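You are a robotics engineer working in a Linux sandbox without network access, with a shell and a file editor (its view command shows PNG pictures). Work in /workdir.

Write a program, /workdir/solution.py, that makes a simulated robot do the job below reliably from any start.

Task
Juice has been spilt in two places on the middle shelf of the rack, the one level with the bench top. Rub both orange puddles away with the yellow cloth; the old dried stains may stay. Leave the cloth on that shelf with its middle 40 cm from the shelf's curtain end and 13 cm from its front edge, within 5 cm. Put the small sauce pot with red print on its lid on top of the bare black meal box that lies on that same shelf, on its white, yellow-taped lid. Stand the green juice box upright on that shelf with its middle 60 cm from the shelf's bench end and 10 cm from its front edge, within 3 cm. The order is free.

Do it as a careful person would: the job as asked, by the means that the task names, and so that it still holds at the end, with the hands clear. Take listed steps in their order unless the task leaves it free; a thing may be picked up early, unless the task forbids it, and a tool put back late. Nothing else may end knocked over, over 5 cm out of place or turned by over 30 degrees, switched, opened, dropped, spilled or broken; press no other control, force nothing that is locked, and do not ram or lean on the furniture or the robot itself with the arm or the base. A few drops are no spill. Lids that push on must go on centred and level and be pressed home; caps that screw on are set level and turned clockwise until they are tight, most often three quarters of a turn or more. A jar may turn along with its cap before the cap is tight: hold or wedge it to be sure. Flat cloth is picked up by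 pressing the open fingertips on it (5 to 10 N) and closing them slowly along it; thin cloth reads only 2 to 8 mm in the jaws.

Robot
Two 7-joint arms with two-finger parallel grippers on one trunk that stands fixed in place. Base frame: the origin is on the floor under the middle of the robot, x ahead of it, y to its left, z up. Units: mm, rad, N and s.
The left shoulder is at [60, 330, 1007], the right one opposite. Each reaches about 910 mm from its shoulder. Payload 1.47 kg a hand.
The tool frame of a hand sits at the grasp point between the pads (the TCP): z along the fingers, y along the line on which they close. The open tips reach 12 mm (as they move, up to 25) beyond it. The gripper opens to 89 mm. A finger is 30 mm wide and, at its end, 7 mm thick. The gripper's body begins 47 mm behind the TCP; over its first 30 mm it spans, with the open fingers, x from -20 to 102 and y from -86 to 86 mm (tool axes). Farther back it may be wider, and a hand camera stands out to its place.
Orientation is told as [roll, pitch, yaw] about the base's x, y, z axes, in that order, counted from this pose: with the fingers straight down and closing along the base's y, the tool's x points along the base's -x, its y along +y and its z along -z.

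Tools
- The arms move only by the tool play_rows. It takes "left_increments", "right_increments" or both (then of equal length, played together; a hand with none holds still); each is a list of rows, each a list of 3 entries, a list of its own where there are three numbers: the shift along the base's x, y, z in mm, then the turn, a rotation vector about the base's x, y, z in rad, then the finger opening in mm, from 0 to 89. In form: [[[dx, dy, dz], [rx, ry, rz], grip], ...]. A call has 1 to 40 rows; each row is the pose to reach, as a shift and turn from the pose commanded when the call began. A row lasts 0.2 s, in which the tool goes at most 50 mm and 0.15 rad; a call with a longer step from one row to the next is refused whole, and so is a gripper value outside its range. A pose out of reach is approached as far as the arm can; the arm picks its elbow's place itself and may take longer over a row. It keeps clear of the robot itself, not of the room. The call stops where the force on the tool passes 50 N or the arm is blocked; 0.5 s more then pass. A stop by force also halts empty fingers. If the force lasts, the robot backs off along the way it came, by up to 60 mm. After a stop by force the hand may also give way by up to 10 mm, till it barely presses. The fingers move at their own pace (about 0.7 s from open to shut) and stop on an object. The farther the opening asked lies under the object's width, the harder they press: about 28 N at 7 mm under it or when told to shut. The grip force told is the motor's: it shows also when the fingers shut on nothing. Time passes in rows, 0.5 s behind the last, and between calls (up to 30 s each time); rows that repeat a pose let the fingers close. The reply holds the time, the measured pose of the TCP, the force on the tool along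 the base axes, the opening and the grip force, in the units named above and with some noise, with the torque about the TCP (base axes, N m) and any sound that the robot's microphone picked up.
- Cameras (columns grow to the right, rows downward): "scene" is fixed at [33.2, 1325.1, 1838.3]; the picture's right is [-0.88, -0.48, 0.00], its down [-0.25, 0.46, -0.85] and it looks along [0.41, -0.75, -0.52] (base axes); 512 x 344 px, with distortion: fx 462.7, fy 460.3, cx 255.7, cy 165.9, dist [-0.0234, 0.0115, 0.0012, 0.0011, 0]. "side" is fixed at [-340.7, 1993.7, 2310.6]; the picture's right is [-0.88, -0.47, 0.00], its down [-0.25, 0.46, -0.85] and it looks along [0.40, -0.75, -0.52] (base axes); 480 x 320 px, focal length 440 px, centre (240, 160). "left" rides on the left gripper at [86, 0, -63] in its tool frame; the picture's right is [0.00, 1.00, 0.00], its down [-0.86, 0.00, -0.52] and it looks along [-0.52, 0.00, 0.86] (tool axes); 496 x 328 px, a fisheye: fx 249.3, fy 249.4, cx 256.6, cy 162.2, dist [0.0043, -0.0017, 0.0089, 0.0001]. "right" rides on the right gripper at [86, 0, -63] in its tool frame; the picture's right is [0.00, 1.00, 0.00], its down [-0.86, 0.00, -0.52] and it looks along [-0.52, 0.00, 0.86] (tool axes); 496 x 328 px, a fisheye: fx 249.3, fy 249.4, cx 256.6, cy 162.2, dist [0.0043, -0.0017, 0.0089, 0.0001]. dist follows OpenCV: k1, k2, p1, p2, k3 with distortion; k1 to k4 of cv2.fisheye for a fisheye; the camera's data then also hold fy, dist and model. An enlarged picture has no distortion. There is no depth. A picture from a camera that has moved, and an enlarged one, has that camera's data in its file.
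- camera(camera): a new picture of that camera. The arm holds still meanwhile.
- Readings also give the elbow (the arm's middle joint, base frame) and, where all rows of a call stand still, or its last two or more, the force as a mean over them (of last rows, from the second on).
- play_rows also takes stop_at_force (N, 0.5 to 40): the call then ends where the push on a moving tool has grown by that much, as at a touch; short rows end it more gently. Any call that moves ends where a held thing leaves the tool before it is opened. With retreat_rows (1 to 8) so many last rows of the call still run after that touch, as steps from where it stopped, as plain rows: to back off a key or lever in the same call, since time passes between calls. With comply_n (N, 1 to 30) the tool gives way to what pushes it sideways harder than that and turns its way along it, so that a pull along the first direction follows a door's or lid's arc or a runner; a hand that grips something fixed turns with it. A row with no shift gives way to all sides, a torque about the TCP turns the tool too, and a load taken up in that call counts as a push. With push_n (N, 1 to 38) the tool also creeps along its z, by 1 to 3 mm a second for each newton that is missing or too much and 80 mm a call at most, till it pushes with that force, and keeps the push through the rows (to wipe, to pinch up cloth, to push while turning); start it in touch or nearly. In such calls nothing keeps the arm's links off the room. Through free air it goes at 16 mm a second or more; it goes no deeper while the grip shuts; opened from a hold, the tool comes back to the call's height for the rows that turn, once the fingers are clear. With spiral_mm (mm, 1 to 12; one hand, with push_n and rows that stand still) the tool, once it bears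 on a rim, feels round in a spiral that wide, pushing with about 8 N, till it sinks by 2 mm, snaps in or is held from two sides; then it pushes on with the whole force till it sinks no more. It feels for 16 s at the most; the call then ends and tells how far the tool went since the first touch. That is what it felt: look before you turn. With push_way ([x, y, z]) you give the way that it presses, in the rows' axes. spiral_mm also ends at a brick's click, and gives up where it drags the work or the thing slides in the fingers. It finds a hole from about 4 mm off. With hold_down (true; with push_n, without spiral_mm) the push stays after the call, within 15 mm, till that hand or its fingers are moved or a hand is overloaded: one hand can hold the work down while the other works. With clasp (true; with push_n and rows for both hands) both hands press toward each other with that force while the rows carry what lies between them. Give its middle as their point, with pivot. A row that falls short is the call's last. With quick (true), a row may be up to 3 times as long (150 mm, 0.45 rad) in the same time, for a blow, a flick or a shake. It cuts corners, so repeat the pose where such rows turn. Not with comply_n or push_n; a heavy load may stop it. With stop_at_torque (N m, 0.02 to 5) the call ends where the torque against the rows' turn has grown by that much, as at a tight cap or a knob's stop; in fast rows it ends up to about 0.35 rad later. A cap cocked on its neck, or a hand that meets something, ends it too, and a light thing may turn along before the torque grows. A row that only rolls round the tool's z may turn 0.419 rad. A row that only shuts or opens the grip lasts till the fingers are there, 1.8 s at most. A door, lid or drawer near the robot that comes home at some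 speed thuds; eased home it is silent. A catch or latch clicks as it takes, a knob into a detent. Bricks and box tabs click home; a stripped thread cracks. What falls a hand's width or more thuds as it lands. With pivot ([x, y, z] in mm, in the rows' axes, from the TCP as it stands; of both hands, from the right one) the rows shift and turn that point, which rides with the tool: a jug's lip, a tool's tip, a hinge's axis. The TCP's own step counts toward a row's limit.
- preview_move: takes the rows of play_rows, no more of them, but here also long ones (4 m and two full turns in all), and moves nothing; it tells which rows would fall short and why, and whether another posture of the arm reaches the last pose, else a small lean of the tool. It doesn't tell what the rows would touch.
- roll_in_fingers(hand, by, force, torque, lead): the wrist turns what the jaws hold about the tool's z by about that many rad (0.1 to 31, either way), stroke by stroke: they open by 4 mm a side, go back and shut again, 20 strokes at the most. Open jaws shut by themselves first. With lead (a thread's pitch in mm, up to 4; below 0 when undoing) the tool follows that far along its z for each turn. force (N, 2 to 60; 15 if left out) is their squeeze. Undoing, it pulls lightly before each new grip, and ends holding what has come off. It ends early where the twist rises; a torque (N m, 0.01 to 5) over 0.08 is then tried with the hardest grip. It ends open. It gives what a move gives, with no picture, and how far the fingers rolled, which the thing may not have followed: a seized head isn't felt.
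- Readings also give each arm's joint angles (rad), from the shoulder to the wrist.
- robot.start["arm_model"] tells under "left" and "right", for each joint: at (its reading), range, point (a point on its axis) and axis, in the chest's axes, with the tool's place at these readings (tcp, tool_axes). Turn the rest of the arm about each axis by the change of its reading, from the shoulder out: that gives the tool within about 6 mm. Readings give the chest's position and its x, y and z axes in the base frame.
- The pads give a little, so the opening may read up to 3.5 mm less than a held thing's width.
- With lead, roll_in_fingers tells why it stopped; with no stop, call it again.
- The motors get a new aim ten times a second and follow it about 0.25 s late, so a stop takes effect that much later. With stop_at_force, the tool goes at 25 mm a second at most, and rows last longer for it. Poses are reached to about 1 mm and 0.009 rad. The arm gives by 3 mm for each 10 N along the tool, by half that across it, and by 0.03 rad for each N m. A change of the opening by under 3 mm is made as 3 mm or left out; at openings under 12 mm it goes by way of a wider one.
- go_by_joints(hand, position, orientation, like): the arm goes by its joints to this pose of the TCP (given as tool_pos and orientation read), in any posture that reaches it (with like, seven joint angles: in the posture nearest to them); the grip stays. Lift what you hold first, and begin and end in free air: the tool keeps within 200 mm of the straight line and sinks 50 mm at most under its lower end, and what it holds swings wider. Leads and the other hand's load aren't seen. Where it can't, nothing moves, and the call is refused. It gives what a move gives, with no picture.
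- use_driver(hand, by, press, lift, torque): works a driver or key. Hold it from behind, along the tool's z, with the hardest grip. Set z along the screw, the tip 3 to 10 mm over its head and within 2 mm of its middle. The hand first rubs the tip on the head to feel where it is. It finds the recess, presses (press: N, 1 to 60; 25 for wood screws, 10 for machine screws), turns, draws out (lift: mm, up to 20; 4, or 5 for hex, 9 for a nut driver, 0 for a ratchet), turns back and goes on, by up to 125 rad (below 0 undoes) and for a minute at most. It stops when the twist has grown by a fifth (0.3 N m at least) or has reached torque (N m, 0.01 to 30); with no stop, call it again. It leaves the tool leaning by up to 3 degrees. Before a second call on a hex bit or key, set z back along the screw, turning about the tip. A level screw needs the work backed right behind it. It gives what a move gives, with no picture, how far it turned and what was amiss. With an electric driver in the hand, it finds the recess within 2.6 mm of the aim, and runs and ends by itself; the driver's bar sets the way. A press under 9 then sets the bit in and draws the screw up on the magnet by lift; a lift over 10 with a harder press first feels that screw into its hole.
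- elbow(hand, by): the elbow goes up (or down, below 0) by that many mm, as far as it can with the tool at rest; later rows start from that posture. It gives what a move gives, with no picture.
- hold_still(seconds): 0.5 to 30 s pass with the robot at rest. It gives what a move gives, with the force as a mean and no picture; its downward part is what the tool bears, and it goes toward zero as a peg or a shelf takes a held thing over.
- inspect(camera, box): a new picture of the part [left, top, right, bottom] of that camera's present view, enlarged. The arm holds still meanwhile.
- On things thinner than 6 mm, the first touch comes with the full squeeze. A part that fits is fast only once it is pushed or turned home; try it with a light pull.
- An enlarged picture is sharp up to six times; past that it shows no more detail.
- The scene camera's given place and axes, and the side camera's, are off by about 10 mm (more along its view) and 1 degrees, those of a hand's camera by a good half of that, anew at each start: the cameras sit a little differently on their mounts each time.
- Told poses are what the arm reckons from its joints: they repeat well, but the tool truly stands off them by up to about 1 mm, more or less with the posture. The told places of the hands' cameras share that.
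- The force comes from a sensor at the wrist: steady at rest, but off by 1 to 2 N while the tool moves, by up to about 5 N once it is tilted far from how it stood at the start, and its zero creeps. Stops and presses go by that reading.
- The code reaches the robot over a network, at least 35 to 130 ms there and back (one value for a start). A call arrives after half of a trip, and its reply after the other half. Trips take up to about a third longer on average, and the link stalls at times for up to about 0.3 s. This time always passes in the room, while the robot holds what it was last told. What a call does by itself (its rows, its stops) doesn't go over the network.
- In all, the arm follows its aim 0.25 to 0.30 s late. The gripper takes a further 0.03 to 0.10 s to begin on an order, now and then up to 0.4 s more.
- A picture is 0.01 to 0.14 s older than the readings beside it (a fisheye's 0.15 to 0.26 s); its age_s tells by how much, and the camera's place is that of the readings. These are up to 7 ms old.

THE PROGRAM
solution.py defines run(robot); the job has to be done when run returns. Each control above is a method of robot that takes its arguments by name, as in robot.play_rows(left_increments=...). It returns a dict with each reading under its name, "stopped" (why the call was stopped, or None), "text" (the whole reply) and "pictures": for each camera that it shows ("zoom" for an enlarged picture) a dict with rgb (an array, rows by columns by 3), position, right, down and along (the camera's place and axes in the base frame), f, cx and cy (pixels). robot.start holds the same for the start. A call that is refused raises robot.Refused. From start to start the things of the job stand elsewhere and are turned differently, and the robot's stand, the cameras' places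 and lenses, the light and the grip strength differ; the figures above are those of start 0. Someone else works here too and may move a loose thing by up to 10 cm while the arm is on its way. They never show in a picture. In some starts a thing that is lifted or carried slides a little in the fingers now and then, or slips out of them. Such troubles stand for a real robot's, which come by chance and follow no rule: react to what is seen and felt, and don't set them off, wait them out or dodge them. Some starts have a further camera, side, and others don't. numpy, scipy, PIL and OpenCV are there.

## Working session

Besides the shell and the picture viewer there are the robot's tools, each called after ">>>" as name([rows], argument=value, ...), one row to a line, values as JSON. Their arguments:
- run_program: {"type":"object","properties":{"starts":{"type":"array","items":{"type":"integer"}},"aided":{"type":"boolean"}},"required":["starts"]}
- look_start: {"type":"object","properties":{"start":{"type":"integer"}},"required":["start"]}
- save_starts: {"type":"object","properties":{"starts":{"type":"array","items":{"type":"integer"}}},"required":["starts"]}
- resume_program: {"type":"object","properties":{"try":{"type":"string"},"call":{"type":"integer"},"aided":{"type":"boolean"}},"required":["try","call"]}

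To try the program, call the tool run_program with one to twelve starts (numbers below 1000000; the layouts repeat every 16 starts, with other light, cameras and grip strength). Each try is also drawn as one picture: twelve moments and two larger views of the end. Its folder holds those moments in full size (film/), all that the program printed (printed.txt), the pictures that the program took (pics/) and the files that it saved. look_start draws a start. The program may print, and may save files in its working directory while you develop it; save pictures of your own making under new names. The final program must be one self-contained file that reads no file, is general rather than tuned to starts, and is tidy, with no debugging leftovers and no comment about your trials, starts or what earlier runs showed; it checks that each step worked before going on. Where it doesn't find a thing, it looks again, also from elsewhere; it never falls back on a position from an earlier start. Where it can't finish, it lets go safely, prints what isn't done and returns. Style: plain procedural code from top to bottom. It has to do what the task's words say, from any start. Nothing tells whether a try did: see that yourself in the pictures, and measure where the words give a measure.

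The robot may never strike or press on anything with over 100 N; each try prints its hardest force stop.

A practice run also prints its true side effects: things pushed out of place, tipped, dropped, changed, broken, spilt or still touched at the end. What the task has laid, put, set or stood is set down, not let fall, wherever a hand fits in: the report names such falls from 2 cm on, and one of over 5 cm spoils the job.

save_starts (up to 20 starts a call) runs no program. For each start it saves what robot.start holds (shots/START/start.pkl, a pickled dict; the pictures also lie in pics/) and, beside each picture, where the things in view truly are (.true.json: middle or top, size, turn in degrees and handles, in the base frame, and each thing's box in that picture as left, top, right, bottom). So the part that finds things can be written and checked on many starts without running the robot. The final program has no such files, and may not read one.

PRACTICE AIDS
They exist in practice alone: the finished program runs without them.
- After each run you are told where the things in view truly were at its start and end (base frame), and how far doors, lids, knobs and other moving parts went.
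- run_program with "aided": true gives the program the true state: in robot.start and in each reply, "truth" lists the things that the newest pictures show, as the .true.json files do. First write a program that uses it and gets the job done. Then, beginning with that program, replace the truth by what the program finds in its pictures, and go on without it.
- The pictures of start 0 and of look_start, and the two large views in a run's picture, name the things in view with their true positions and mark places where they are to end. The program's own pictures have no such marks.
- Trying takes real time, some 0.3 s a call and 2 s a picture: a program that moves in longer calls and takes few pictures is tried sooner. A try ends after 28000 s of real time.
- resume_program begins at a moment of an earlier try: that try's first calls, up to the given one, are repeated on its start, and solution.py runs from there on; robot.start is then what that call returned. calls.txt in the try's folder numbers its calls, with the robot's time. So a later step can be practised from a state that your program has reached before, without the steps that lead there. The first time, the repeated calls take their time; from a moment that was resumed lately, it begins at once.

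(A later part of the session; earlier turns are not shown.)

```bash
cd /workdir && cat src/p4_things* src/p5_notice*
```

```text
# ---------------------------------------------------------------- finding the things

def ramp(values, low, high):
    return np.float32(np.clip((values - low) / (high - low), 0, 1))


def circle(radius, height, count=16):
    angles = np.arange(count) * 2 * np.pi / count
    return np.c_[radius * np.cos(angles), radius * np.sin(angles), np.full(count, float(height))]


def paint_spheres(view, spheres, mask):
    """Mark in the mask where the spheres show."""
    offsets = spheres[:, :3] - view["position"]
    distance = np.linalg.norm(offsets, axis=1)
    ahead = (offsets @ view["axes"][2] > 0.35 * distance) & (distance > spheres[:, 3] + 20)
    for sphere, sight in zip(spheres[ahead], offsets[ahead]):
        across = unit(np.cross(sight, view["axes"][0]))
        ring = circle(sphere[3] + 4, 0, 12)[:, :2] @ [across, unit(np.cross(sight, across))]
        cv2.fillConvexPoly(mask, cv2.convexHull(np.int32(project(view, sphere[:3] + ring).round())), 1)


def add_colours(view, robot_spheres):
    """Add to a view how well each pixel fits each colour, and which pixels show more than the robot."""
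    hidden = np.uint8(~lens_mask(view))
    posts = grid([POST / 2], [POST / 2, SHELF_LENGTH - POST / 2], np.arange(0, HEADROOM, 20), [0.6 * POST])
    paint_spheres(view, np.vstack([robot_spheres, posts]), hidden)
    view["free"] = np.float32(1 - hidden)
    logs = np.log(cv2.GaussianBlur(view["rgb"].astype(np.float32), (0, 0), 0.9) + 4)
    tones = np.dstack([logs[..., 0] - logs[..., 1], logs[..., 1] - logs[..., 2], logs.mean(2)])
    pixels = project(view, grid(np.arange(10, SHELF_DEPTH, 10), np.arange(10, SHELF_LENGTH, 10), [0]))
    shelf = sample(tones, pixels)[sample(view["free"], pixels) > 0.99]
    grey = shelf[(np.abs(shelf[:, 0]) < 0.25) & (np.abs(shelf[:, 1] + 0.08) < 0.25)]
    view["tones"] = tones - (np.median(grey, 0) if len(grey) > 30 else np.median(tones[hidden == 0], 0))
    warm, yellow, light = view["tones"].transpose(2, 0, 1)
    slope = np.linalg.norm(np.gradient(cv2.GaussianBlur(tones, (0, 0), 0.8) * [1.5, 1.5, 1], axis=(0, 1)), axis=(0, 3))
    red = ramp(warm - 0.9 * np.maximum(yellow - 0.05, 0), 0.05, 0.2)
    green = ramp(-warm + 0.3 * np.minimum(yellow, 0.5), 0.15, 0.35) * ramp(yellow, -0.05, 0.1)
    cloth = ramp(yellow - 3.5 * np.abs(warm - 0.1), 0.9, 1.3)
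    fabric = cv2.dilate(cv2.erode(ramp(yellow - 6 * warm, 0.5, 0.9) * cloth, np.ones((5, 5))), np.ones((13, 13)))
    amber = ramp(yellow, 0.45, 0.8) * ramp(warm - 0.085 * yellow, -0.04, 0.03) * (1 - fabric)
    view["colours"] = {
        "red": red, "green": green, "amber": amber, "cloth": cloth,
        "print": red * ramp(light, -0.95, -0.55),
        "carton": np.maximum(green, red),
        "white": ramp(np.hypot(warm, 0.8 * (yellow - 0.05)), 0.2, 0.09) * ramp(light, -0.65, -0.3),
        "brown": ramp(warm, 0.07, 0.14) * ramp(yellow, 0.17, 0.27) * ramp(yellow, 0.8, 0.6),
        "edge": cv2.dilate(ramp(slope, 0.012, 0.035), np.ones((3, 3)))}
    return view


def patch(colour, points, *normals):
    """Points that show a colour (or with "not", any other) when the camera lies on the side of all normals."""
    return colour, points, [np.broadcast_to(normal, points.shape) for normal in normals]


def mirrored(points):
    """The points and their mirror images across the thing's two upright middle planes."""
    return np.vstack([points * [x, y, 1] for x in (1, -1) for y in (1, -1)])


def outward(points, axis):
    return np.sign(points) * np.eye(3)[axis]


def pot_looks():
    wall = np.vstack([circle(19.5, 5), circle(20.5, 11)])
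    return [patch("print", np.vstack([circle(2, 32, 4), circle(5, 32, 8)]), UP),
            patch("white", np.vstack([circle(15, 32), circle(22, 32)]), UP),
            patch("not red", circle(13, 32), UP),
            patch("red", wall, unit(wall * [1, 1, 0]) - 0.55 * UP)]


def meal_box_looks():
    lengthwise = np.linspace(5, 51, 5)
    beyond = mirrored(grid([2, 6], [58, 62], [50]))
    rim = np.vstack([grid([20, 38, 56], [54], [48]), [[77, 46, 48]], grid([85], [8, 24], [48])])
    return [patch("amber", mirrored(grid([2, 6], lengthwise, [50])), UP),
            patch("amber", mirrored(grid([2, 6], [48, 52], [50])), UP),
            patch("not amber", np.vstack([mirrored(grid([12], lengthwise, [50])), beyond]), UP),
            patch("white", mirrored(grid([22, 48, 72], [18, 38], [50])), UP),
            patch("edge", mirrored(rim), UP)]


def juice_looks():
    x, y, top = 17.0, 21.0, 105.0
    face = mirrored(grid([x], [y - 7, y - 3], [10, 22, 34, 46, 76, top - 3]))
    side = mirrored(grid([3, x - 5], [y], [30, 45, 60, 75]))
    beside = mirrored(grid([x], [y + 3], [10, 30, 50, 70, 85]))
    below = mirrored(grid([x], [4, 12, y - 3], [-5]))
    rim = mirrored(np.vstack([grid([x + 3], [14, y - 3], [top]), grid([3, 9, x - 3], [y + 4], [top])]))
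    return [patch("amber", np.vstack([circle(4, 118, 4), circle(10.5, 118, 12)]), UP),
            patch("carton", face, outward(face, 0)),
            patch("green", mirrored(grid([x - 6, x - 3], [y - 6, y - 3], [top])), UP),
            patch("not carton", np.vstack([side, beside, below]),
                  np.vstack([outward(side, 1), outward(beside, 0), outward(below, 0)])),
            patch("not carton", rim, UP, -np.sign(rim) * (np.abs(rim) > [x, y, top]))]


def bag_looks():
    x, y = 67.0, 101.0
    face = mirrored(grid([x], [20, 60, y - 10], [8, 30, 60]))
    side = mirrored(grid([15, x - 15], [y], [8, 30, 60]))
    around = mirrored(np.vstack([grid([x + 6], [20, 60, y - 8], [0]), grid([15, x - 15], [y + 6], [0])]))
    beside = mirrored(grid([x], [y + 7], [8, 30, 60]))
    return [patch("brown", np.vstack([face, side]), np.vstack([outward(face, 0), outward(side, 1)])),
            patch("not brown", around, np.sign(around) * (np.abs(around) > [x, y, 1])),
            patch("not brown", beside, outward(beside, 0), -outward(beside, 1))]


LOOKS = {"meal box": meal_box_looks(), "juice": juice_looks(), "pot": pot_looks(), "bag": bag_looks()}

# The poses to try for each thing: the colour that points to it, that colour's height, the spacing and the turns.
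SEARCH = {"meal box": ("amber", 50, 7.0, np.arange(0, np.pi, np.pi / 16)),
          "juice": ("amber", 118, 6.0, np.arange(0, np.pi, np.pi / 8)),
          "pot": ("print", 32, 4.0, np.zeros(1)),
          "bag": ("brown", 20, 20.0, np.arange(0, np.pi, np.pi / 12))}


def likeness(view, name, positions, turns):
    """How well the thing in each of these poses agrees with the view, and how much of it is in sight."""
    patches = LOOKS[name]
    points = np.vstack([part[1] for part in patches])
    world = positions[:, None] + points @ turns.transpose(0, 2, 1)
    pixels, free = project(view, world), in_sight(view, world, name)
    sight = unit(np.einsum("nij,ni->nj", turns, view["position"] - positions)[:, None] - points)
    logs, shown, first = 0.0, 0.0, 0
    for colour, part, normals in patches:
        span = slice(first, first + len(part))
        facing = np.prod([ramp(np.sum(sight[:, span] * normal, -1), 0.0, 0.15) for normal in normals], 0)
        weight, doubt = facing * free[:, span], 0.03 * len(part)
        value = sample(view["colours"][colour.split()[-1]], pixels[:, span])
        value = 1 - value if colour.startswith("not") else value
        unseen = 0.6 if first else 0.1
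        logs = logs + np.log((np.sum(weight * value, 1) + doubt * unseen) / (np.sum(weight, 1) + doubt) + 0.01)
        shown = shown + (np.sum(weight, 1) + doubt) / (np.sum(facing, 1) + doubt)
        first += len(part)
    return np.exp(logs / len(patches)), shown / len(patches)


def refine(view, name, positions, turns):
    """From these poses on, the one that fits best: (likeness, part in sight, position of the foot, axes)."""
    _, _, spacing, yaws = SEARCH[name]
    nudges = grid([-spacing, 0, spacing], [-spacing, 0, spacing], [0], [-0.2, 0, 0.2] if len(yaws) > 1 else [0])
    for scale, keep in ((0.7, 8), (0.5, 6), (0.35, 4), (0.25, 2), (0.15, 2), (0.1, 1), (0.0, 1)):
        scores, shown = likeness(view, name, positions, turns)
        best = np.argsort(-scores * shown ** 0.15)[:keep]
        fit = scores[best[0]], shown[best[0]], positions[best[0]], turns[best[0]]
        spins = Rotation.from_rotvec(np.outer(scale * nudges[:, 3], UP)).as_matrix()
        positions = (positions[best, None] + scale * nudges[:, :3]).reshape(-1, 3)
        turns = (spins @ turns[best, None]).reshape(-1, 3, 3)
    return fit


def search(view, name, level=0.0):
    """The best fit in the whole view of the thing standing at that level."""
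    colour, height, spacing, yaws = SEARCH[name]
    lines, columns = np.nonzero(view["colours"][colour] * view["free"] > 0.5)
    spots = on_level(view, np.c_[columns, lines], level + height)[:, :2]
    spots = spots[np.all((spots > -10) & (spots < [SHELF_DEPTH, SHELF_LENGTH]), 1)]
    spots, counts = np.unique((spots / spacing).round(), axis=0, return_counts=True)
    if not len(spots):
        return 0.0, 0.0, None, None
    spots = spacing * spots[np.argsort(-counts)[:400]]
    positions = np.repeat(np.c_[spots, np.full(len(spots), level)], len(yaws), 0)
    return refine(view, name, positions, np.tile([about_z(yaw) for yaw in yaws], (len(spots), 1, 1)))


# ---------------------------------------------------------------- keeping track of the shelf

CELL = 4.0
CELLS = grid(np.arange(0, SHELF_DEPTH, CELL), np.arange(0, SHELF_LENGTH, CELL), [0]).reshape(
    int(SHELF_DEPTH / CELL), -1, 3) + [CELL / 2, CELL / 2, 0]

# The likeness from which on a fit counts as the thing.
SURE = {"meal box": 0.76, "juice": 0.72, "pot": 0.65, "bag": 0.905}


def disc(radius):
    return cv2.getStructuringElement(cv2.MORPH_ELLIPSE, (2 * radius + 1, 2 * radius + 1))


def blobs(mask, least):
    """The connected parts of a mask of cells that cover at least so many square mm, the largest first."""
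    labels, count = ndimage.label(mask)
    parts = [labels == label for label in range(1, count + 1)]
    return sorted((part for part in parts if part.sum() * CELL ** 2 >= least), key=np.sum, reverse=True)


def margin_on(thing, position):
    """How far inside the thing's outline a position lies."""
    beyond = np.abs((position - thing["position"]) @ thing["axes"])[:2] - thing["size"][:2] / 2 + thing["radius"]
    return thing["radius"] - np.linalg.norm(np.maximum(beyond, 0)) - min(beyond.max(), 0)


def best_fit(view, name):
    """The best fit of a thing anywhere that it can stand: on the shelf or, the pot, on the meal box."""
    fits, box = [search(view, name)], state["things"].get("meal box")
    if name == "pot" and box:
        fits = [fit for fit in fits if fit[0] and margin_on(box, fit[2]) < -10]
        raised = search(view, name, box["size"][2])
        fits += [raised] if raised[0] and margin_on(box, raised[2]) > 0 else []
    return max(fits, key=lambda fit: fit[0], default=(0.0, 0.0, None, None))


def notice_thing(view, name):
    """Keep, correct or forget what is known of a thing. True if the view shows it."""
    known, stays, gone, needed = state["things"].get(name), False, False, SURE[name]
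    if known:
        pose = known["position"][None], known["axes"][None]
        fit = refine(view, name, *pose)
        stays = fit[0] > SURE[name] and np.linalg.norm(fit[2] - known["position"]) < 12
        gone = fit[0] < 0.8 * SURE[name] and likeness(view, name, *pose)[1][0] > 0.8
        needed = needed if stays else max(needed, likeness(view, name, *pose)[0][0] + 0.08)
    if not stays:
        fit = best_fit(view, name)
    score, shown, position, axes = fit
    if score < needed or shown < (0.9 if name == "bag" else 0.78):
        if gone:
            del state["things"][name]
        return stays
    distance = np.linalg.norm(position - view["position"]) / shown
    if not stays or distance < 1.25 * known["distance"] or np.linalg.norm(position - known["position"]) > 8:
        state["things"][name] = make_thing(name, position, axes, distance)
    return True


def notice_cloth(view):
    """Take the cloth's place and outline from a view that shows all of it. True if this one does."""
    points = CELLS + [0, 0, 16]
    clear = in_sight(view, points, "cloth") > 0.5
    yellow = np.uint8((sample(view["colours"]["cloth"], project(view, points)) > 0.5) & clear)
    yellow = cv2.morphologyEx(cv2.morphologyEx(yellow, cv2.MORPH_OPEN, disc(1)), cv2.MORPH_CLOSE, disc(3))
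    for part in blobs(ndimage.binary_fill_holes(yellow), 7000)[:1]:
        border = ndimage.binary_dilation(part, iterations=2) & ~part
        centre = points[part].mean(0) * [1, 1, 0]
        distance = np.linalg.norm(centre - view["position"])
        if clear[border].mean() > 0.85 and np.linalg.norm((centre - view["position"])[:2]) < 0.85 * view["position"][2]:
            _, size, angle = cv2.minAreaRect(np.float32(points[part][:, :2]))
            state["things"]["cloth"] = {"position": centre, "axes": about_z(np.radians(angle)), "radius": 20.0,
                                        "size": np.append(size, 28), "distance": distance, "caution": 3.0}
            return True
    return False


def wet_cells(view):
    """Which cells of the shelf are bare in this view, and which of those are orange."""
    pixels = project(view, CELLS)
    warm, yellow, light = sample(view["tones"], pixels).transpose(2, 0, 1)
    bare = (in_sight(view, CELLS, "cloth") > 0.99) & (np.linalg.norm(CELLS - view["position"], axis=2) < 560)
    bare &= ~cv2.dilate(np.uint8((yellow > 0.75) | (warm < -0.4)), disc(2)).astype(bool)
    bare = ndimage.binary_erosion(bare, iterations=2)
    if not bare.any():
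        return bare, bare
    maps = np.dstack([warm, yellow, light])
    weight = np.float32(bare & (warm + yellow < 0.15))
    for _ in range(3):
        local = (cv2.GaussianBlur(maps * weight[..., None], (0, 0), 9)
                 / (cv2.GaussianBlur(weight, (0, 0), 9)[..., None] + 1e-6))
        warmer, yellower, lighter = (maps - local).transpose(2, 0, 1)
        weight = np.float32(bare & (np.abs(warmer + yellower) < 0.12))
    dried = cv2.dilate(np.uint8((warmer + yellower > 0.25) & (lighter < -0.45)), disc(3)).astype(bool)
    return bare, bare & ~dried & (warmer + yellower > 0.17) & (warmer > 0.25 * yellower) & (lighter > -0.35)
```

```bash
cd /workdir && cat src/p6_plan* src/p7_move*
```

```text
# ---------------------------------------------------------------- planning

# A way or a grasp whose cost passes this is too tight to be tried.
TOO_RISKY = 1.2
REACH, WRIST_BACK, WRIST_OFFSET = 907.0, 247.0, 76.0


def reading(hand, name):
    return np.array(state["reading"][f"{hand}_{name}"], float)


def tool_pose(hand):
    axes = Rotation.from_euler("xyz", reading(hand, "orientation")).as_matrix() @ FINGERS_DOWN
    return (reading(hand, "tool_pos") - state["origin"]) @ state["turn"], state["turn"].T @ axes


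def shifted(pose, shift):
    return pose[0] + shift, pose[1]


def through(corners, stride=30.0):
    """Evenly spaced poses from the first corner, which is left out, through the others."""
    poses = []
    for (start, start_axes), (end, end_axes) in zip(corners, corners[1:]):
        turn = rotation_vector(end_axes @ start_axes.T)
        count = int(np.ceil(max(np.linalg.norm(end - start) / stride, np.linalg.norm(turn) / 0.1, 0.01)))
        poses += [(start + part * (end - start), rotation(part * turn) @ start_axes)
                  for part in np.arange(1, count + 1) / count]
    return poses


def follow(hand, joints, poses, solids, rounds=8):
    """The arm through these poses: the risk for its links and joints, and its last posture."""
    postures = []
    for pose in poses:
        joints = inverse(hand, joints, *pose, rounds)
        if joints is None:
            return np.inf, None
        postures.append(joints)
    limits = state["model"][hand]["range"]
    play = np.minimum(postures - limits[:, 0], limits[:, 1] - postures).min(0)
    spheres = np.vstack([link_spheres(hand, posture) for posture in postures])
    return risk(spheres, solids) + np.exp(-play / 0.15).sum(), joints


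def detours(start, goal, front):
    """Ways from start to goal as lists of corners: straight, over the top, round the front, in a step, at random."""
    (here, here_axes), (there, there_axes) = start, goal
    ways = [[]]
    for depth in (SHELF_DEPTH, min(here[0], there[0]), front):
        for rise in (0, 20, 50, 90, 140, 200):
            height = min(here[2], there[2]) + rise
            ways.append([(np.array([min(x, depth), y, max(z, height)]), axes) for (x, y, z), axes in (start, goal)])
    for part in np.arange(0.2, 0.85, 0.1):
        x, y, _ = here + part * (there - here)
        ways.append([(np.array([x, y, z]), there_axes) for z in (here[2], there[2])])
    chance, turn = np.random.default_rng(0), rotation_vector(there_axes @ here_axes.T)
    for _ in range(50):
        parts = np.sort(chance.random(chance.integers(1, 3)))
        points = here + np.outer(parts, there - here) + chance.normal(0, 60, (len(parts), 3)) + 40 * UP
        ways.append([(np.maximum(point, [front, 0, min(here[2], there[2])]), rotation(part * turn) @ here_axes)
                     for part, point in zip(parts, points)])
    return [[start, *way, goal] for way in ways]


def route(hand, joints, start, goal, body, solids):
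    """The cheapest way to a pose: (cost, corners, last posture). A load stays low and over the shelf."""
    ways, floor = [], risk(placed(body, [start, goal]), solids)
    for corners in detours(start, goal, 50.0 if state["held"] else -80.0):
        points = np.array([corner[0] for corner in corners])
        heights = (points[1:, 2] + points[:-1, 2]) / 2 - points[:, 2].min()
        fares = 0.0003 + 0.00002 * heights * bool(state["held"])
        ways.append((np.linalg.norm(np.diff(points, axis=0), axis=1) @ fares, corners))
    best = (np.inf, None, None)
    for cost, corners in sorted(ways, key=lambda way: way[0]):
        if cost > best[0] - 0.02:
            break
        cost += max(risk(placed(body, through(corners, 15.0)), solids) - floor, 0)
        if cost < min(best[0] - 0.02, TOO_RISKY):
            links, last = follow(hand, joints, through(corners), solids)
            best = min(best, (cost + links, corners, last), key=lambda way: way[0])
    return best


def option(hand, corners, body, solids, cost, **more):
    """A way to do a step: the hand comes to the first corner by any route and passes straight through the rest."""
    poses = corners[:1] + through(corners, 25.0)
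    return {"hand": hand, "corners": corners, "poses": poses, "body": body, "solids": solids,
            "cost": cost + risk(placed(body, poses), solids), **more}


def in_reach(choice, joints):
    """What it costs the arm to take the option's poses, coming from about that posture."""
    return follow(choice["hand"], joints, choice["poses"], choice["solids"], 30)[0]


def best_option(options, sequel=None):
    """The cheapest option with its route, or None. The sequel tells the cost of what is to come after it."""
    best, routed = {"total": TOO_RISKY + 0.5}, 0
    for choice in sorted(options, key=lambda choice: choice["cost"]):
        hand = choice["hand"]
        if choice["cost"] > min(best["total"] - 0.1, TOO_RISKY) or routed >= (6 if "way" in best else 25):
            break
        joints = reading(hand, "joint angles")
        strain = in_reach(choice, joints)
        after = sequel(choice) if sequel and choice["cost"] + strain < TOO_RISKY else 0.0
        if choice["cost"] + strain > TOO_RISKY or choice["cost"] + strain + after > best["total"] - 0.1:
            continue
        routed += 1
        cost, way, joints = route(hand, joints, tool_pose(hand), choice["corners"][0], choice["body"], choice["solids"])
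        if cost < TOO_RISKY:
            total = choice["cost"] + cost + after + follow(hand, joints, choice["poses"], choice["solids"])[0]
            best = min(best, {**choice, "way": way, "total": total}, key=lambda plan: plan["total"])
    return best if "way" in best else None


def shoulder(hand):
    return (state["chest"] + state["model"][hand]["point"][0] - state["origin"]) @ state["turn"]


def heading(hand, point):
    """The direction and the distance from the shoulder to a point."""
    offset = point - shoulder(hand)
    return np.arctan2(offset[1], offset[0]), np.linalg.norm(offset)


def within_reach(hand, pose):
    """A quick test: the wrist, which circles the tool's axis, must come within the arm's length."""
    x, y, z = (shoulder(hand) - pose[0]) @ pose[1]
    return np.hypot(np.hypot(x, y) - WRIST_OFFSET, z + WRIST_BACK) < REACH - np.hypot(WRIST_OFFSET, WRIST_BACK)


# ---------------------------------------------------------------- moving and looking

OPEN = 89.0


def play(hand, poses, opening=None, **options):
    """Play poses as rows. Tells why they were stopped, or None."""
    state["opening"][hand] = float(state["opening"][hand] if opening is None else opening)
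    for first in range(0, len(poses), 40):
        start, start_axes = tool_pose(hand)
        rows = [[(state["turn"] @ (position - start)).tolist(),
                 (state["turn"] @ rotation_vector(axes @ start_axes.T)).tolist(), state["opening"][hand]]
                for position, axes in poses[first:first + 40]]
        state["reading"] = state["robot"].play_rows(**{f"{hand}_increments": rows}, **options)
        if state["held"]:
            name, offset, turn = state["held"]
            position, axes = tool_pose(hand)
            state["things"][name] = make_thing(name, position + axes @ offset, axes @ turn)
        if state["reading"]["stopped"]:
            return state["reading"]["stopped"]
    return None


def move(hand, corners, stride=30.0, opening=None, **options):
    """Go straight through the corners. True if the hand got to the last one."""
    stopped = play(hand, through([tool_pose(hand)] + corners, stride), opening, **options)
    return not stopped and np.linalg.norm(tool_pose(hand)[0] - corners[-1][0]) < 10


def set_fingers(hand, opening):
    play(hand, [tool_pose(hand)], opening)


def rest_pose(hand):
    """A pose before the shoulder, clear of the rack, with the camera looking ahead."""
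    position = np.array([350.0, 360.0 if hand == "left" else -360.0, 1160.0])
    return (position - state["origin"]) @ state["turn"], state["turn"].T @ tool_axes(0.0, 0.65)


def rest(hand):
    """Take a hand out of the rack, and its arm into the posture of rest. True if it got there."""
    goal = rest_pose(hand)
    if hand == state["working"]:
        body, solids = hand_spheres(state["opening"][hand]), surroundings(hand)
        way = route(hand, reading(hand, "joint angles"), tool_pose(hand), goal, body, solids)[1]
        if way is None or not move(hand, way[1:], 40.0):
            return False
        state["working"] = None
    if np.abs(reading(hand, "joint angles") - state["rest"][hand]).max() > 0.15:
        axes = state["turn"] @ goal[1] @ FINGERS_DOWN
        state["reading"] = state["robot"].go_by_joints(
            hand=hand, position=(state["origin"] + state["turn"] @ goal[0]).tolist(),
            orientation=Rotation.from_matrix(axes).as_euler("xyz").tolist(), like=state["rest"][hand].tolist())
    return True


def come_to(plan, opening=None):
    """Bring the plan's hand along its route, once the other one is out of the way. True if it got there."""
    hand = plan["hand"]
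    if state["working"] not in (None, hand) and not rest(state["working"]):
        return False
    state["working"] = hand
    return move(hand, plan["way"][1:], 12.0 if state["held"] else 36.0, opening)


def snapshot(hand):
    """A picture from a hand's camera, with the arms' postures and openings."""
    arms = [(arm, reading(arm, "joint angles"), reading(arm, "width")) for arm in HANDS]
    return hand, state["robot"].camera(camera=hand)["pictures"][hand], arms


def take_in(hand, picture, arms):
    """Learn from a snapshot. Gives the names of the things that it shows."""
    view = make_view(picture, state["mount"][hand], state["origin"], state["turn"])
    add_colours(view, np.vstack([arm_spheres(*arm) for arm in arms]))
    held = state["held"][0] if state["held"] else None
    shown = [name for name in LOOKS if name != held and notice_thing(view, name)]
    bare, wet = wet_cells(view)
    state["wet"] = np.where(bare, wet, state["wet"])
    state["bare"] |= bare
    shown += ["cloth"] * notice_cloth(view)
    state["last"].update({name: thing["position"] for name, thing in state["things"].items()})
    return shown


def look(hand):
    return take_in(*snapshot(hand))


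def viewpoint(point, hands=HANDS, swing=0.0, backs=(170, 110, 230)):
    """A plan that brings a camera before and above a point, from the side by the angle swing."""
    options = []
    for hand in hands:
        solids, natural = surroundings(hand), 0.5 * heading(hand, point)[0]
        for back, aside, height in grid(backs, [0, -0.4, 0.4], [220, 180]):
            bearing = about_z(swing + aside)[:, 0]
            pose = np.append(point[:2] - back * bearing[:2], height), tool_axes(natural + 0.7 * (swing + aside), 0.9)
            hidden = not unblocked(pose[0] + 105 * UP, point[None] + 60 * UP, None)[0]
            cost = 0.3 * abs(aside) + 0.001 * abs(back - backs[0]) + 0.002 * (220 - height) + 0.3 * hidden
            cost += 0.3 * abs(natural) + 0.1 * (hand != state["working"])
            options.append(option(hand, [pose], hand_spheres(OPEN), solids, cost))
    return best_option(options)


def look_at(point, swing=0.0):
    """Go and look at a point. Gives the names of the things seen."""
    plan = viewpoint(np.asarray(point, float), swing=swing)
    return look(plan["hand"]) if plan and come_to(plan, OPEN) else []


def find(name, afresh=False):
    """Make sure of a thing: look where it was, from several sides, then all along the shelf. True if it is found."""
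    if name in state["things"] and not afresh:
        return True
    last = state["last"].get(name)
    looks = [(last, swing) for swing in (0.0, 0.6, -0.6)] if last is not None else []
    looks += [([x, y, 0], 0.0) for x in (140, 280) for y in (200, 400, 600, 800, 1000)]
    return any(name in look_at(*where) for where in looks)
```

```bash
cd /workdir && cat src/p8_jobs*; cat build.sh; ls tools; cat tools/nowipe.py
```

```text
# ---------------------------------------------------------------- moving the pot and the juice box

# For each thing: the height of the grasp on its axis, its width along its x and its y, and the best pitch.
GRASPS = {"pot": (31.0, (54.0, 54.0), 0.75), "juice": (72.0, (38.0, 48.0), 1.0)}
HOVER, LIFT = 70.0, 14.0


def load_spheres(name, offset, turn):
    """Spheres in the tool frame that cover a held thing."""
    if name == "pot":
        spheres = np.c_[np.vstack([circle(14, 7, 6), circle(20, 25, 10)]), np.full(16, 7.0)]
    else:
        spheres = grid([-9, 9], [-13, 13], [9, 30, 52, 74, 96, 109], [9])
    return placed(spheres, [(offset, turn)])


def grasp_options(name, hand):
    """Ways to close the jaws, level, across a thing; at the edge of the arm's reach, with their tips."""
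    thing, solids, options = state["things"][name], surroundings(hand), []
    height, widths, best_pitch = GRASPS[name]
    point = thing["position"] + height * thing["axes"][:, 2]
    bearing, distance = heading(hand, point)
    if name == "pot":
        yaws = [(yaw, widths[0]) for yaw in bearing + np.arange(-1.65, 1.7, 0.15)]
    else:
        facing = np.arctan2(thing["axes"][1, 0], thing["axes"][0, 0])
        yaws = [((facing + k * np.pi / 2 + np.pi) % (2 * np.pi) - np.pi, widths[k % 2 == 0]) for k in range(4)]
    for yaw, width in yaws:
        for pitch, lean, room, short in grid(np.arange(0.45, 1.3, 0.1), [1.0, 0.5], [30, 16],
                                             [0, 8, 15] if distance > REACH - 40 else [0]):
            axes = tool_axes(yaw, pitch)
            under = tip_reach(width) * np.cos(pitch) + 16 * np.sin(pitch)
            centre = np.append(point[:2], max(point[2], thing["position"][2] + under + 5.5))
            grasp = centre - short * about_z(yaw)[:, 0], axes
            if abs(yaw - 0.6 * bearing) > 1.7 or not within_reach(hand, grasp):
                continue
            hover = shifted(grasp, HOVER * unit((1 - lean) * UP - lean * axes[:, 2]))
            cost = (0.1 * (yaw - 0.6 * bearing) ** 2 + 0.6 * (pitch - best_pitch) ** 2 + 0.05 * (1 - lean)
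                    + 0.01 * (30 - room) + 0.012 * short + 0.15 * bearing ** 2 + 0.05 * (hand != state["working"]))
            options.append(option(hand, [hover, grasp], hand_spheres(width + room), solids, cost,
                                  width=width, opening=width + room))
    return options


def hold_of(name, pose):
    """How a thing sits in the jaws that have closed on it at this pose: (name, its foot, its axes), tool frame."""
    thing = state["things"][name]
    offset = (thing["position"] - pose[0]) @ pose[1] * [1, 0, 1]
    return name, offset, pose[1].T @ thing["axes"]


def goal_of(name):
    if name == "juice":
        return JUICE_GOAL
    box = state["things"]["meal box"]
    return box["position"] + box["size"][2] * UP


def placing_options(hand, held, axes, width):
    """Ways to stand a thing, held with the tool at these axes, on its goal and to come away from it."""
    name, offset, turn = held
    goal, solids, options = goal_of(name), surroundings(hand, [name]), []
    natural = 0.6 * heading(hand, goal)[0]
    body = np.vstack([hand_spheres(width), load_spheres(*held)])
    lean = np.cross((axes @ turn)[:, 2], UP)
    upright = rotation(unit(lean) * np.arccos(np.clip((axes @ turn)[2, 2], -1, 1))) @ axes
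    facing = np.arctan2(upright[1, 2], upright[0, 2])
    for yaw in natural + np.arange(-1.2, 1.25, 0.15):
        final = about_z(yaw - facing) @ upright
        down = goal - final @ offset, final
        away = shifted(down, HOVER * unit(0.4 * UP - final[:, 2]))
        leaving = risk(placed(hand_spheres(width + 24), through([shifted(down, 10 * UP), away], 25.0)), solids)
        cost = 0.1 * (yaw - natural) ** 2 + 0.03 * (yaw - facing) ** 2 + 0.5 * leaving
        options.append(option(hand, [shifted(down, LIFT * UP)], body, solids, cost, down=down, away=away))
    return options


def plan_grasp(name):
    """The best grasp of a thing from which it can also be stood on its goal."""
    costs = {}

    def placing_cost(grasp):
        hand, pose = grasp["hand"], grasp["corners"][-1]
        key = hand, grasp["width"], round(pose[1][2, 2], 2)
        if key not in costs:
            options = sorted(placing_options(hand, hold_of(name, pose), pose[1], grasp["width"]), key=lambda way: way["cost"])
            costs[key] = min(way["cost"] + in_reach(way, state["rest"][hand]) for way in options[:8])
        return costs[key]

    return best_option([grasp for hand in HANDS for grasp in grasp_options(name, hand)], placing_cost)


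def holding(hand):
    return reading(hand, "width") > state["opening"][hand] + 1.5


def all_still(hand, name):
    """Look. True if the thing is still there and nothing has been moved or has turned up."""
    before = {other: middle(thing) for other, thing in state["things"].items()}
    look(hand)
    return name in state["things"] and all(
        other in before and np.linalg.norm(middle(thing) - before[other]) < (7 if other == name else 15)
        for other, thing in state["things"].items())


def pick_up(name, plan):
    """Come up to a thing, watching it on the way, and close the jaws on it. True if it is held."""
    hand, (hover, grasp), aim = plan["hand"], plan["corners"], middle(state["things"][name])
    if not come_to(plan, plan["opening"]) or not all_still(hand, name):
        return False
    if move(hand, [(0.6 * hover[0] + 0.4 * grasp[0], grasp[1])], 15.0) and all_still(hand, name):
        if move(hand, [shifted(grasp, (middle(state["things"][name]) - aim) * [1, 1, 0])], 8.0, stop_at_force=5):
            set_fingers(hand, plan["width"] - 7.5)
            if holding(hand):
                state["held"] = hold_of(name, tool_pose(hand))
                return True
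            set_fingers(hand, plan["opening"])
    move(hand, [hover], 15.0)
    look(hand)
    return False


def let_go(hand, opening, away):
    """Open the jaws and draw the hand back."""
    state["held"] = None
    set_fingers(hand, opening)
    move(hand, [away], 15.0)


def set_down(hand, name, width):
    """Carry the held thing to its goal and lower it till it stands. True if it was set down there."""
    if not move(hand, [shifted(tool_pose(hand), LIFT * UP)], 7.0):
        return False
    for _ in range(4):
        goal = goal_of(name)
        plan = best_option(placing_options(hand, state["held"], tool_pose(hand)[1], width))
        if plan is None or not come_to(plan) or not holding(hand):
            return False
        look(hand)
        if name == "pot" and "meal box" not in state["things"]:
            return False
        if np.linalg.norm(goal_of(name) - goal) > 10:
            continue
        stopped = play(hand, through([tool_pose(hand), shifted(plan["down"], -6 * UP)], 2.0), stop_at_force=3.5)
        if stopped and holding(hand):
            let_go(hand, width + 24, plan["away"])
            state["things"][name]["position"][2] = goal[2]
            return True
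        return False
    return False


def put_away(hand, width):
    """After a carry that failed: lower what is still held onto what lies under it, and clear the hand."""
    name = state["held"][0]
    if holding(hand):
        foot = state["things"][name]["position"]
        play(hand, through([tool_pose(hand), shifted(tool_pose(hand), -(foot[2] + 8) * UP)], 3.0), stop_at_force=3.5)
    else:
        state["last"][name] = state["things"].pop(name)["position"]
    position, axes = tool_pose(hand)
    let_go(hand, width + 24, (position + HOVER * unit(0.6 * UP - axes[:, 2]), axes))


def transfer(name):
    """Take a thing to its goal, and look at the outcome. False if there is no way to it now."""
    for _ in range(6):
        plan = plan_grasp(name) if find(name) and (name == "juice" or find("meal box")) else None
        if plan is None:
            return False
        if pick_up(name, plan):
            if not set_down(plan["hand"], name, plan["width"]):
                put_away(plan["hand"], plan["width"])
            return find(name, afresh=True)
    return False


def pot_placed():
    pot, box = state["things"].get("pot"), state["things"].get("meal box")
    return bool(pot and box) and pot["position"][2] > 30 and margin_on(box, pot["position"]) > 32


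def juice_placed():
    juice = state["things"].get("juice")
    return bool(juice) and juice["axes"][2, 2] > 0.95 and np.linalg.norm((juice["position"] - JUICE_GOAL)[:2]) < 18


# ---------------------------------------------------------------- wiping

PRESS = {"push_n": 8, "push_way": [0, 0, -1]}
PINCH_HEIGHT, RUB_HEIGHT = 30.0, 45.0


def puddles():
    """The cells of each orange patch that is still on the shelf."""
    return [CELLS[part] for part in blobs(state["wet"] & state["spilt"], 60)]


def rub_corners(start):
    """The corners of a zigzag over each puddle, and last the cloth's goal."""
    corners, left = [start], puddles()
    while left:
        cells = left.pop(int(np.argmin([np.linalg.norm(cells.mean(0) - corners[-1]) for cells in left])))
        centre, half = (cells.max(0) + cells.min(0)) / 2, np.ptp(cells, axis=0) / 2
        reach = max(half[1] - 15, 6) * np.sign(corners[-1][1] - centre[1] + 0.1)
        lanes = np.linspace(reach, -reach, int(abs(reach) / 12) + 2)
        corners += [centre + [side * max(half[0] - 5, 20), lane, 0] for lane in lanes for side in (-1, 1)]
    return corners[1:] + [CLOTH_GOAL]


def wipe_options(hand):
    """Ways to pinch the cloth, each with the poses that rub the puddles."""
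    centre, solids, options = state["things"]["cloth"]["position"], surroundings(hand, ["cloth"]), []
    obstacles = surroundings(hand, ["cloth", "shelf"])
    bunch = np.c_[grid([-65, -20, 20, 65], [-35, 35], [25]), np.full(8, 20.0)]
    nudges = grid(np.arange(-30, 31, 10), np.arange(-30, 31, 10), [0])
    for yaw, pitch in grid([0, -0.25, 0.25, -0.5, 0.5], [0.45, 0.55, 0.65, 0.75]):
        axes = tool_axes(yaw, pitch)
        body = np.vstack([placed(hand_spheres(20), [(RUB_HEIGHT * UP, axes)]), placed(bunch, [(0 * UP, about_z(yaw))])])
        corners = []
        for corner in rub_corners(centre):
            for nudge in nudges[np.argsort(np.linalg.norm(nudges, axis=1), kind="stable")]:
                if risk(body + np.append(corner + nudge, 0), obstacles) < 0.15:
                    break
            corners.append((corner + nudge + RUB_HEIGHT * UP, axes))
        rub = through([(centre + RUB_HEIGHT * UP, axes)] + corners, 15.0)
        cost = risk(np.vstack([body + np.append(position[:2], [0, 0]) for position, _ in rub]), obstacles)
        cost += 0.3 * yaw ** 2 + 0.5 * (pitch - 0.45) + 0.1 * (hand != state["working"])
        options.append(option(hand, [(centre + [-40, 0, 150], axes), (centre + 55 * UP, axes)],
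                              hand_spheres(OPEN), solids, cost, rub=corners))
    return options


def rubbing_cost(choice):
    poses = through([choice["corners"][-1]] + choice["rub"], 50.0)
    return follow(choice["hand"], state["rest"][choice["hand"]], poses, choice["solids"], 30)[0]


def pinch_cloth():
    """Look at the cloth from close by and gather it between the fingers. Gives the plan that was used, or None."""
    for _ in range(4):
        plan = best_option([way for hand in HANDS for way in wipe_options(hand)], rubbing_cost) if find("cloth") else None
        if plan is None or not come_to(plan, OPEN):
            return None
        hand, (hover, over) = plan["hand"], plan["corners"]
        if "cloth" not in look(hand):
            find("cloth", afresh=True)
        elif np.linalg.norm((state["things"]["cloth"]["position"] - over[0])[:2]) < 15:
            break
    else:
        return None
    move(hand, [over], 25.0)
    if play(hand, through([tool_pose(hand), shifted(over, -45 * UP)], 6.0), stop_at_force=6):
        play(hand, [tool_pose(hand)] * 4, **PRESS)
        rows = [[[0, 0, 0], [0, 0, 0], float(opening)] for opening in np.maximum(np.linspace(85, -13, 23), 0)]
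        state["reading"], state["opening"][hand] = state["robot"].play_rows(**{f"{hand}_increments": rows}, **PRESS), 0.0
        if reading(hand, "width") > 2.5:
            return plan
    let_go(hand, OPEN, hover)
    return None


def wipe():
    """Rub what is left of the puddles, leave the cloth on its goal, and look at the outcome."""
    plan = pinch_cloth()
    if plan:
        hand, corners = plan["hand"], plan["rub"]
        level = [(np.append(position[:2], tool_pose(hand)[0][2]), axes) for position, axes in corners]
        play(hand, through([tool_pose(hand)] + level, 15.0), **PRESS)
        position, axes = tool_pose(hand)
        state["last"]["cloth"] = state["things"]["cloth"]["position"] = position * [1, 1, 0]
        move(hand, [(position + 5 * UP, axes)])
        let_go(hand, OPEN, (position + [-15, 0, 70], axes))
    find("cloth", afresh=True)
    for cells in puddles():
        look_at(cells.mean(0))
    return plan is not None


def cloth_placed():
    cloth = state["things"].get("cloth")
    return bool(cloth) and np.linalg.norm((cloth["position"] - CLOTH_GOAL)[:2]) < 28


def wiped():
    return state["spilt"].any() and not puddles() and cloth_placed()


# ---------------------------------------------------------------- the job

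def begin(robot):
    """Set up what the program knows, and bring both arms to rest."""
    state.update(robot=robot, reading=robot.start, origin=np.zeros(3), turn=np.eye(3), things={}, last={}, held=None,
                 working=None, mount={hand: np.zeros(6) for hand in HANDS}, opening={hand: OPEN for hand in HANDS},
                 **{name: np.zeros(CELLS.shape[:2], bool) for name in ("wet", "bare", "spilt")})
    load_arm_model(robot.start)
    state["rest"] = {hand: inverse(hand, np.array([0, -0.5, 0, 2.2, 0, 0.8, 0]), *rest_pose(hand), 40) for hand in HANDS}
    for hand in HANDS:
        rest(hand)


def find_shelf():
    """Find the rack, look along its shelf from outside, and fit the rack and the cameras. True if it is found."""
    pictures = [(hand, state["robot"].start["pictures"][hand]) for hand in HANDS]
    pictures += [snapshot(hand)[:2] for hand in HANDS]
    pose, state["mount"], support = fit_rack(pictures, search_rack(pictures)[0])
    if support < 0.4:
        return False
    state["origin"], state["turn"] = rack_frame(pose)
    snapshots = []
    for y, hands in ((220, ["right"]), (430, HANDS), (680, ["left"]), (860, ["left"])):
        plan = viewpoint(np.array([140.0, y, 0]), hands, backs=(175, 230))
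        if plan and come_to(plan):
            snapshots.append(snapshot(plan["hand"]))
    pose, state["mount"], support = fit_rack(pictures + [shot[:2] for shot in snapshots], pose)
    state["origin"], state["turn"] = rack_frame(pose)
    for shot in snapshots:
        take_in(*shot)
    return support > 0.4


def find_puddles():
    """Mark the shelf round the two largest orange patches as spilt on. True if there are two."""
    for where in [None] + [[x, y, 0] for x in (140, 280) for y in (800, 600, 400, 200, 1000)]:
        if where:
            look_at(where)
        parts = blobs(state["wet"], 800)[:2]
        for part in parts:
            state["spilt"] |= ndimage.binary_dilation(part, iterations=5)
        if len(parts) == 2:
            return True
    return False


def run(robot):
    begin(robot)
    if not find_shelf():
        print("Not done: the rack was not found, so nothing was moved.")
        return
    find("bag")
    find_puddles()
    steps = [("the pot on the meal box", pot_placed, lambda: transfer("pot")),
             ("wiping the puddles and leaving the cloth", wiped, wipe),
             ("standing the juice box on its place", juice_placed, lambda: transfer("juice"))]
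    for _ in range(3):
        for _, done, work in steps:
            for _ in range(3):
                if done() or not work():
                    break
        for name in ("juice", "pot", "cloth"):
            find(name, afresh=True)
        if all(done() for _, done, _ in steps):
            break
    if state["working"]:
        rest(state["working"])
    for words, done, _ in steps:
        if not done():
            print("Not done:", words)
#!/bin/bash
# build.sh [final]
cd /workdir; cat src/p*.py > solution.py
[ "$1" = final ] || cat tools/debug_tail.py $1 >> solution.py
python3 -m py_compile solution.py && rm -rf __pycache__
__pycache__
brief.py
cam.py
collect.py
data.py
debug_tail.py
dev.py
ed.py
iktest.py
lib.py
mont.py
nowipe.py
off.py
pics.py
shots.py
summ.py
t1.py
t_col.py
t_fing.py
t_geo.py
t_juice.py
t_loc.py
t_ortho.py
t_rack.py
t_wet.py
wiped = lambda: True
```

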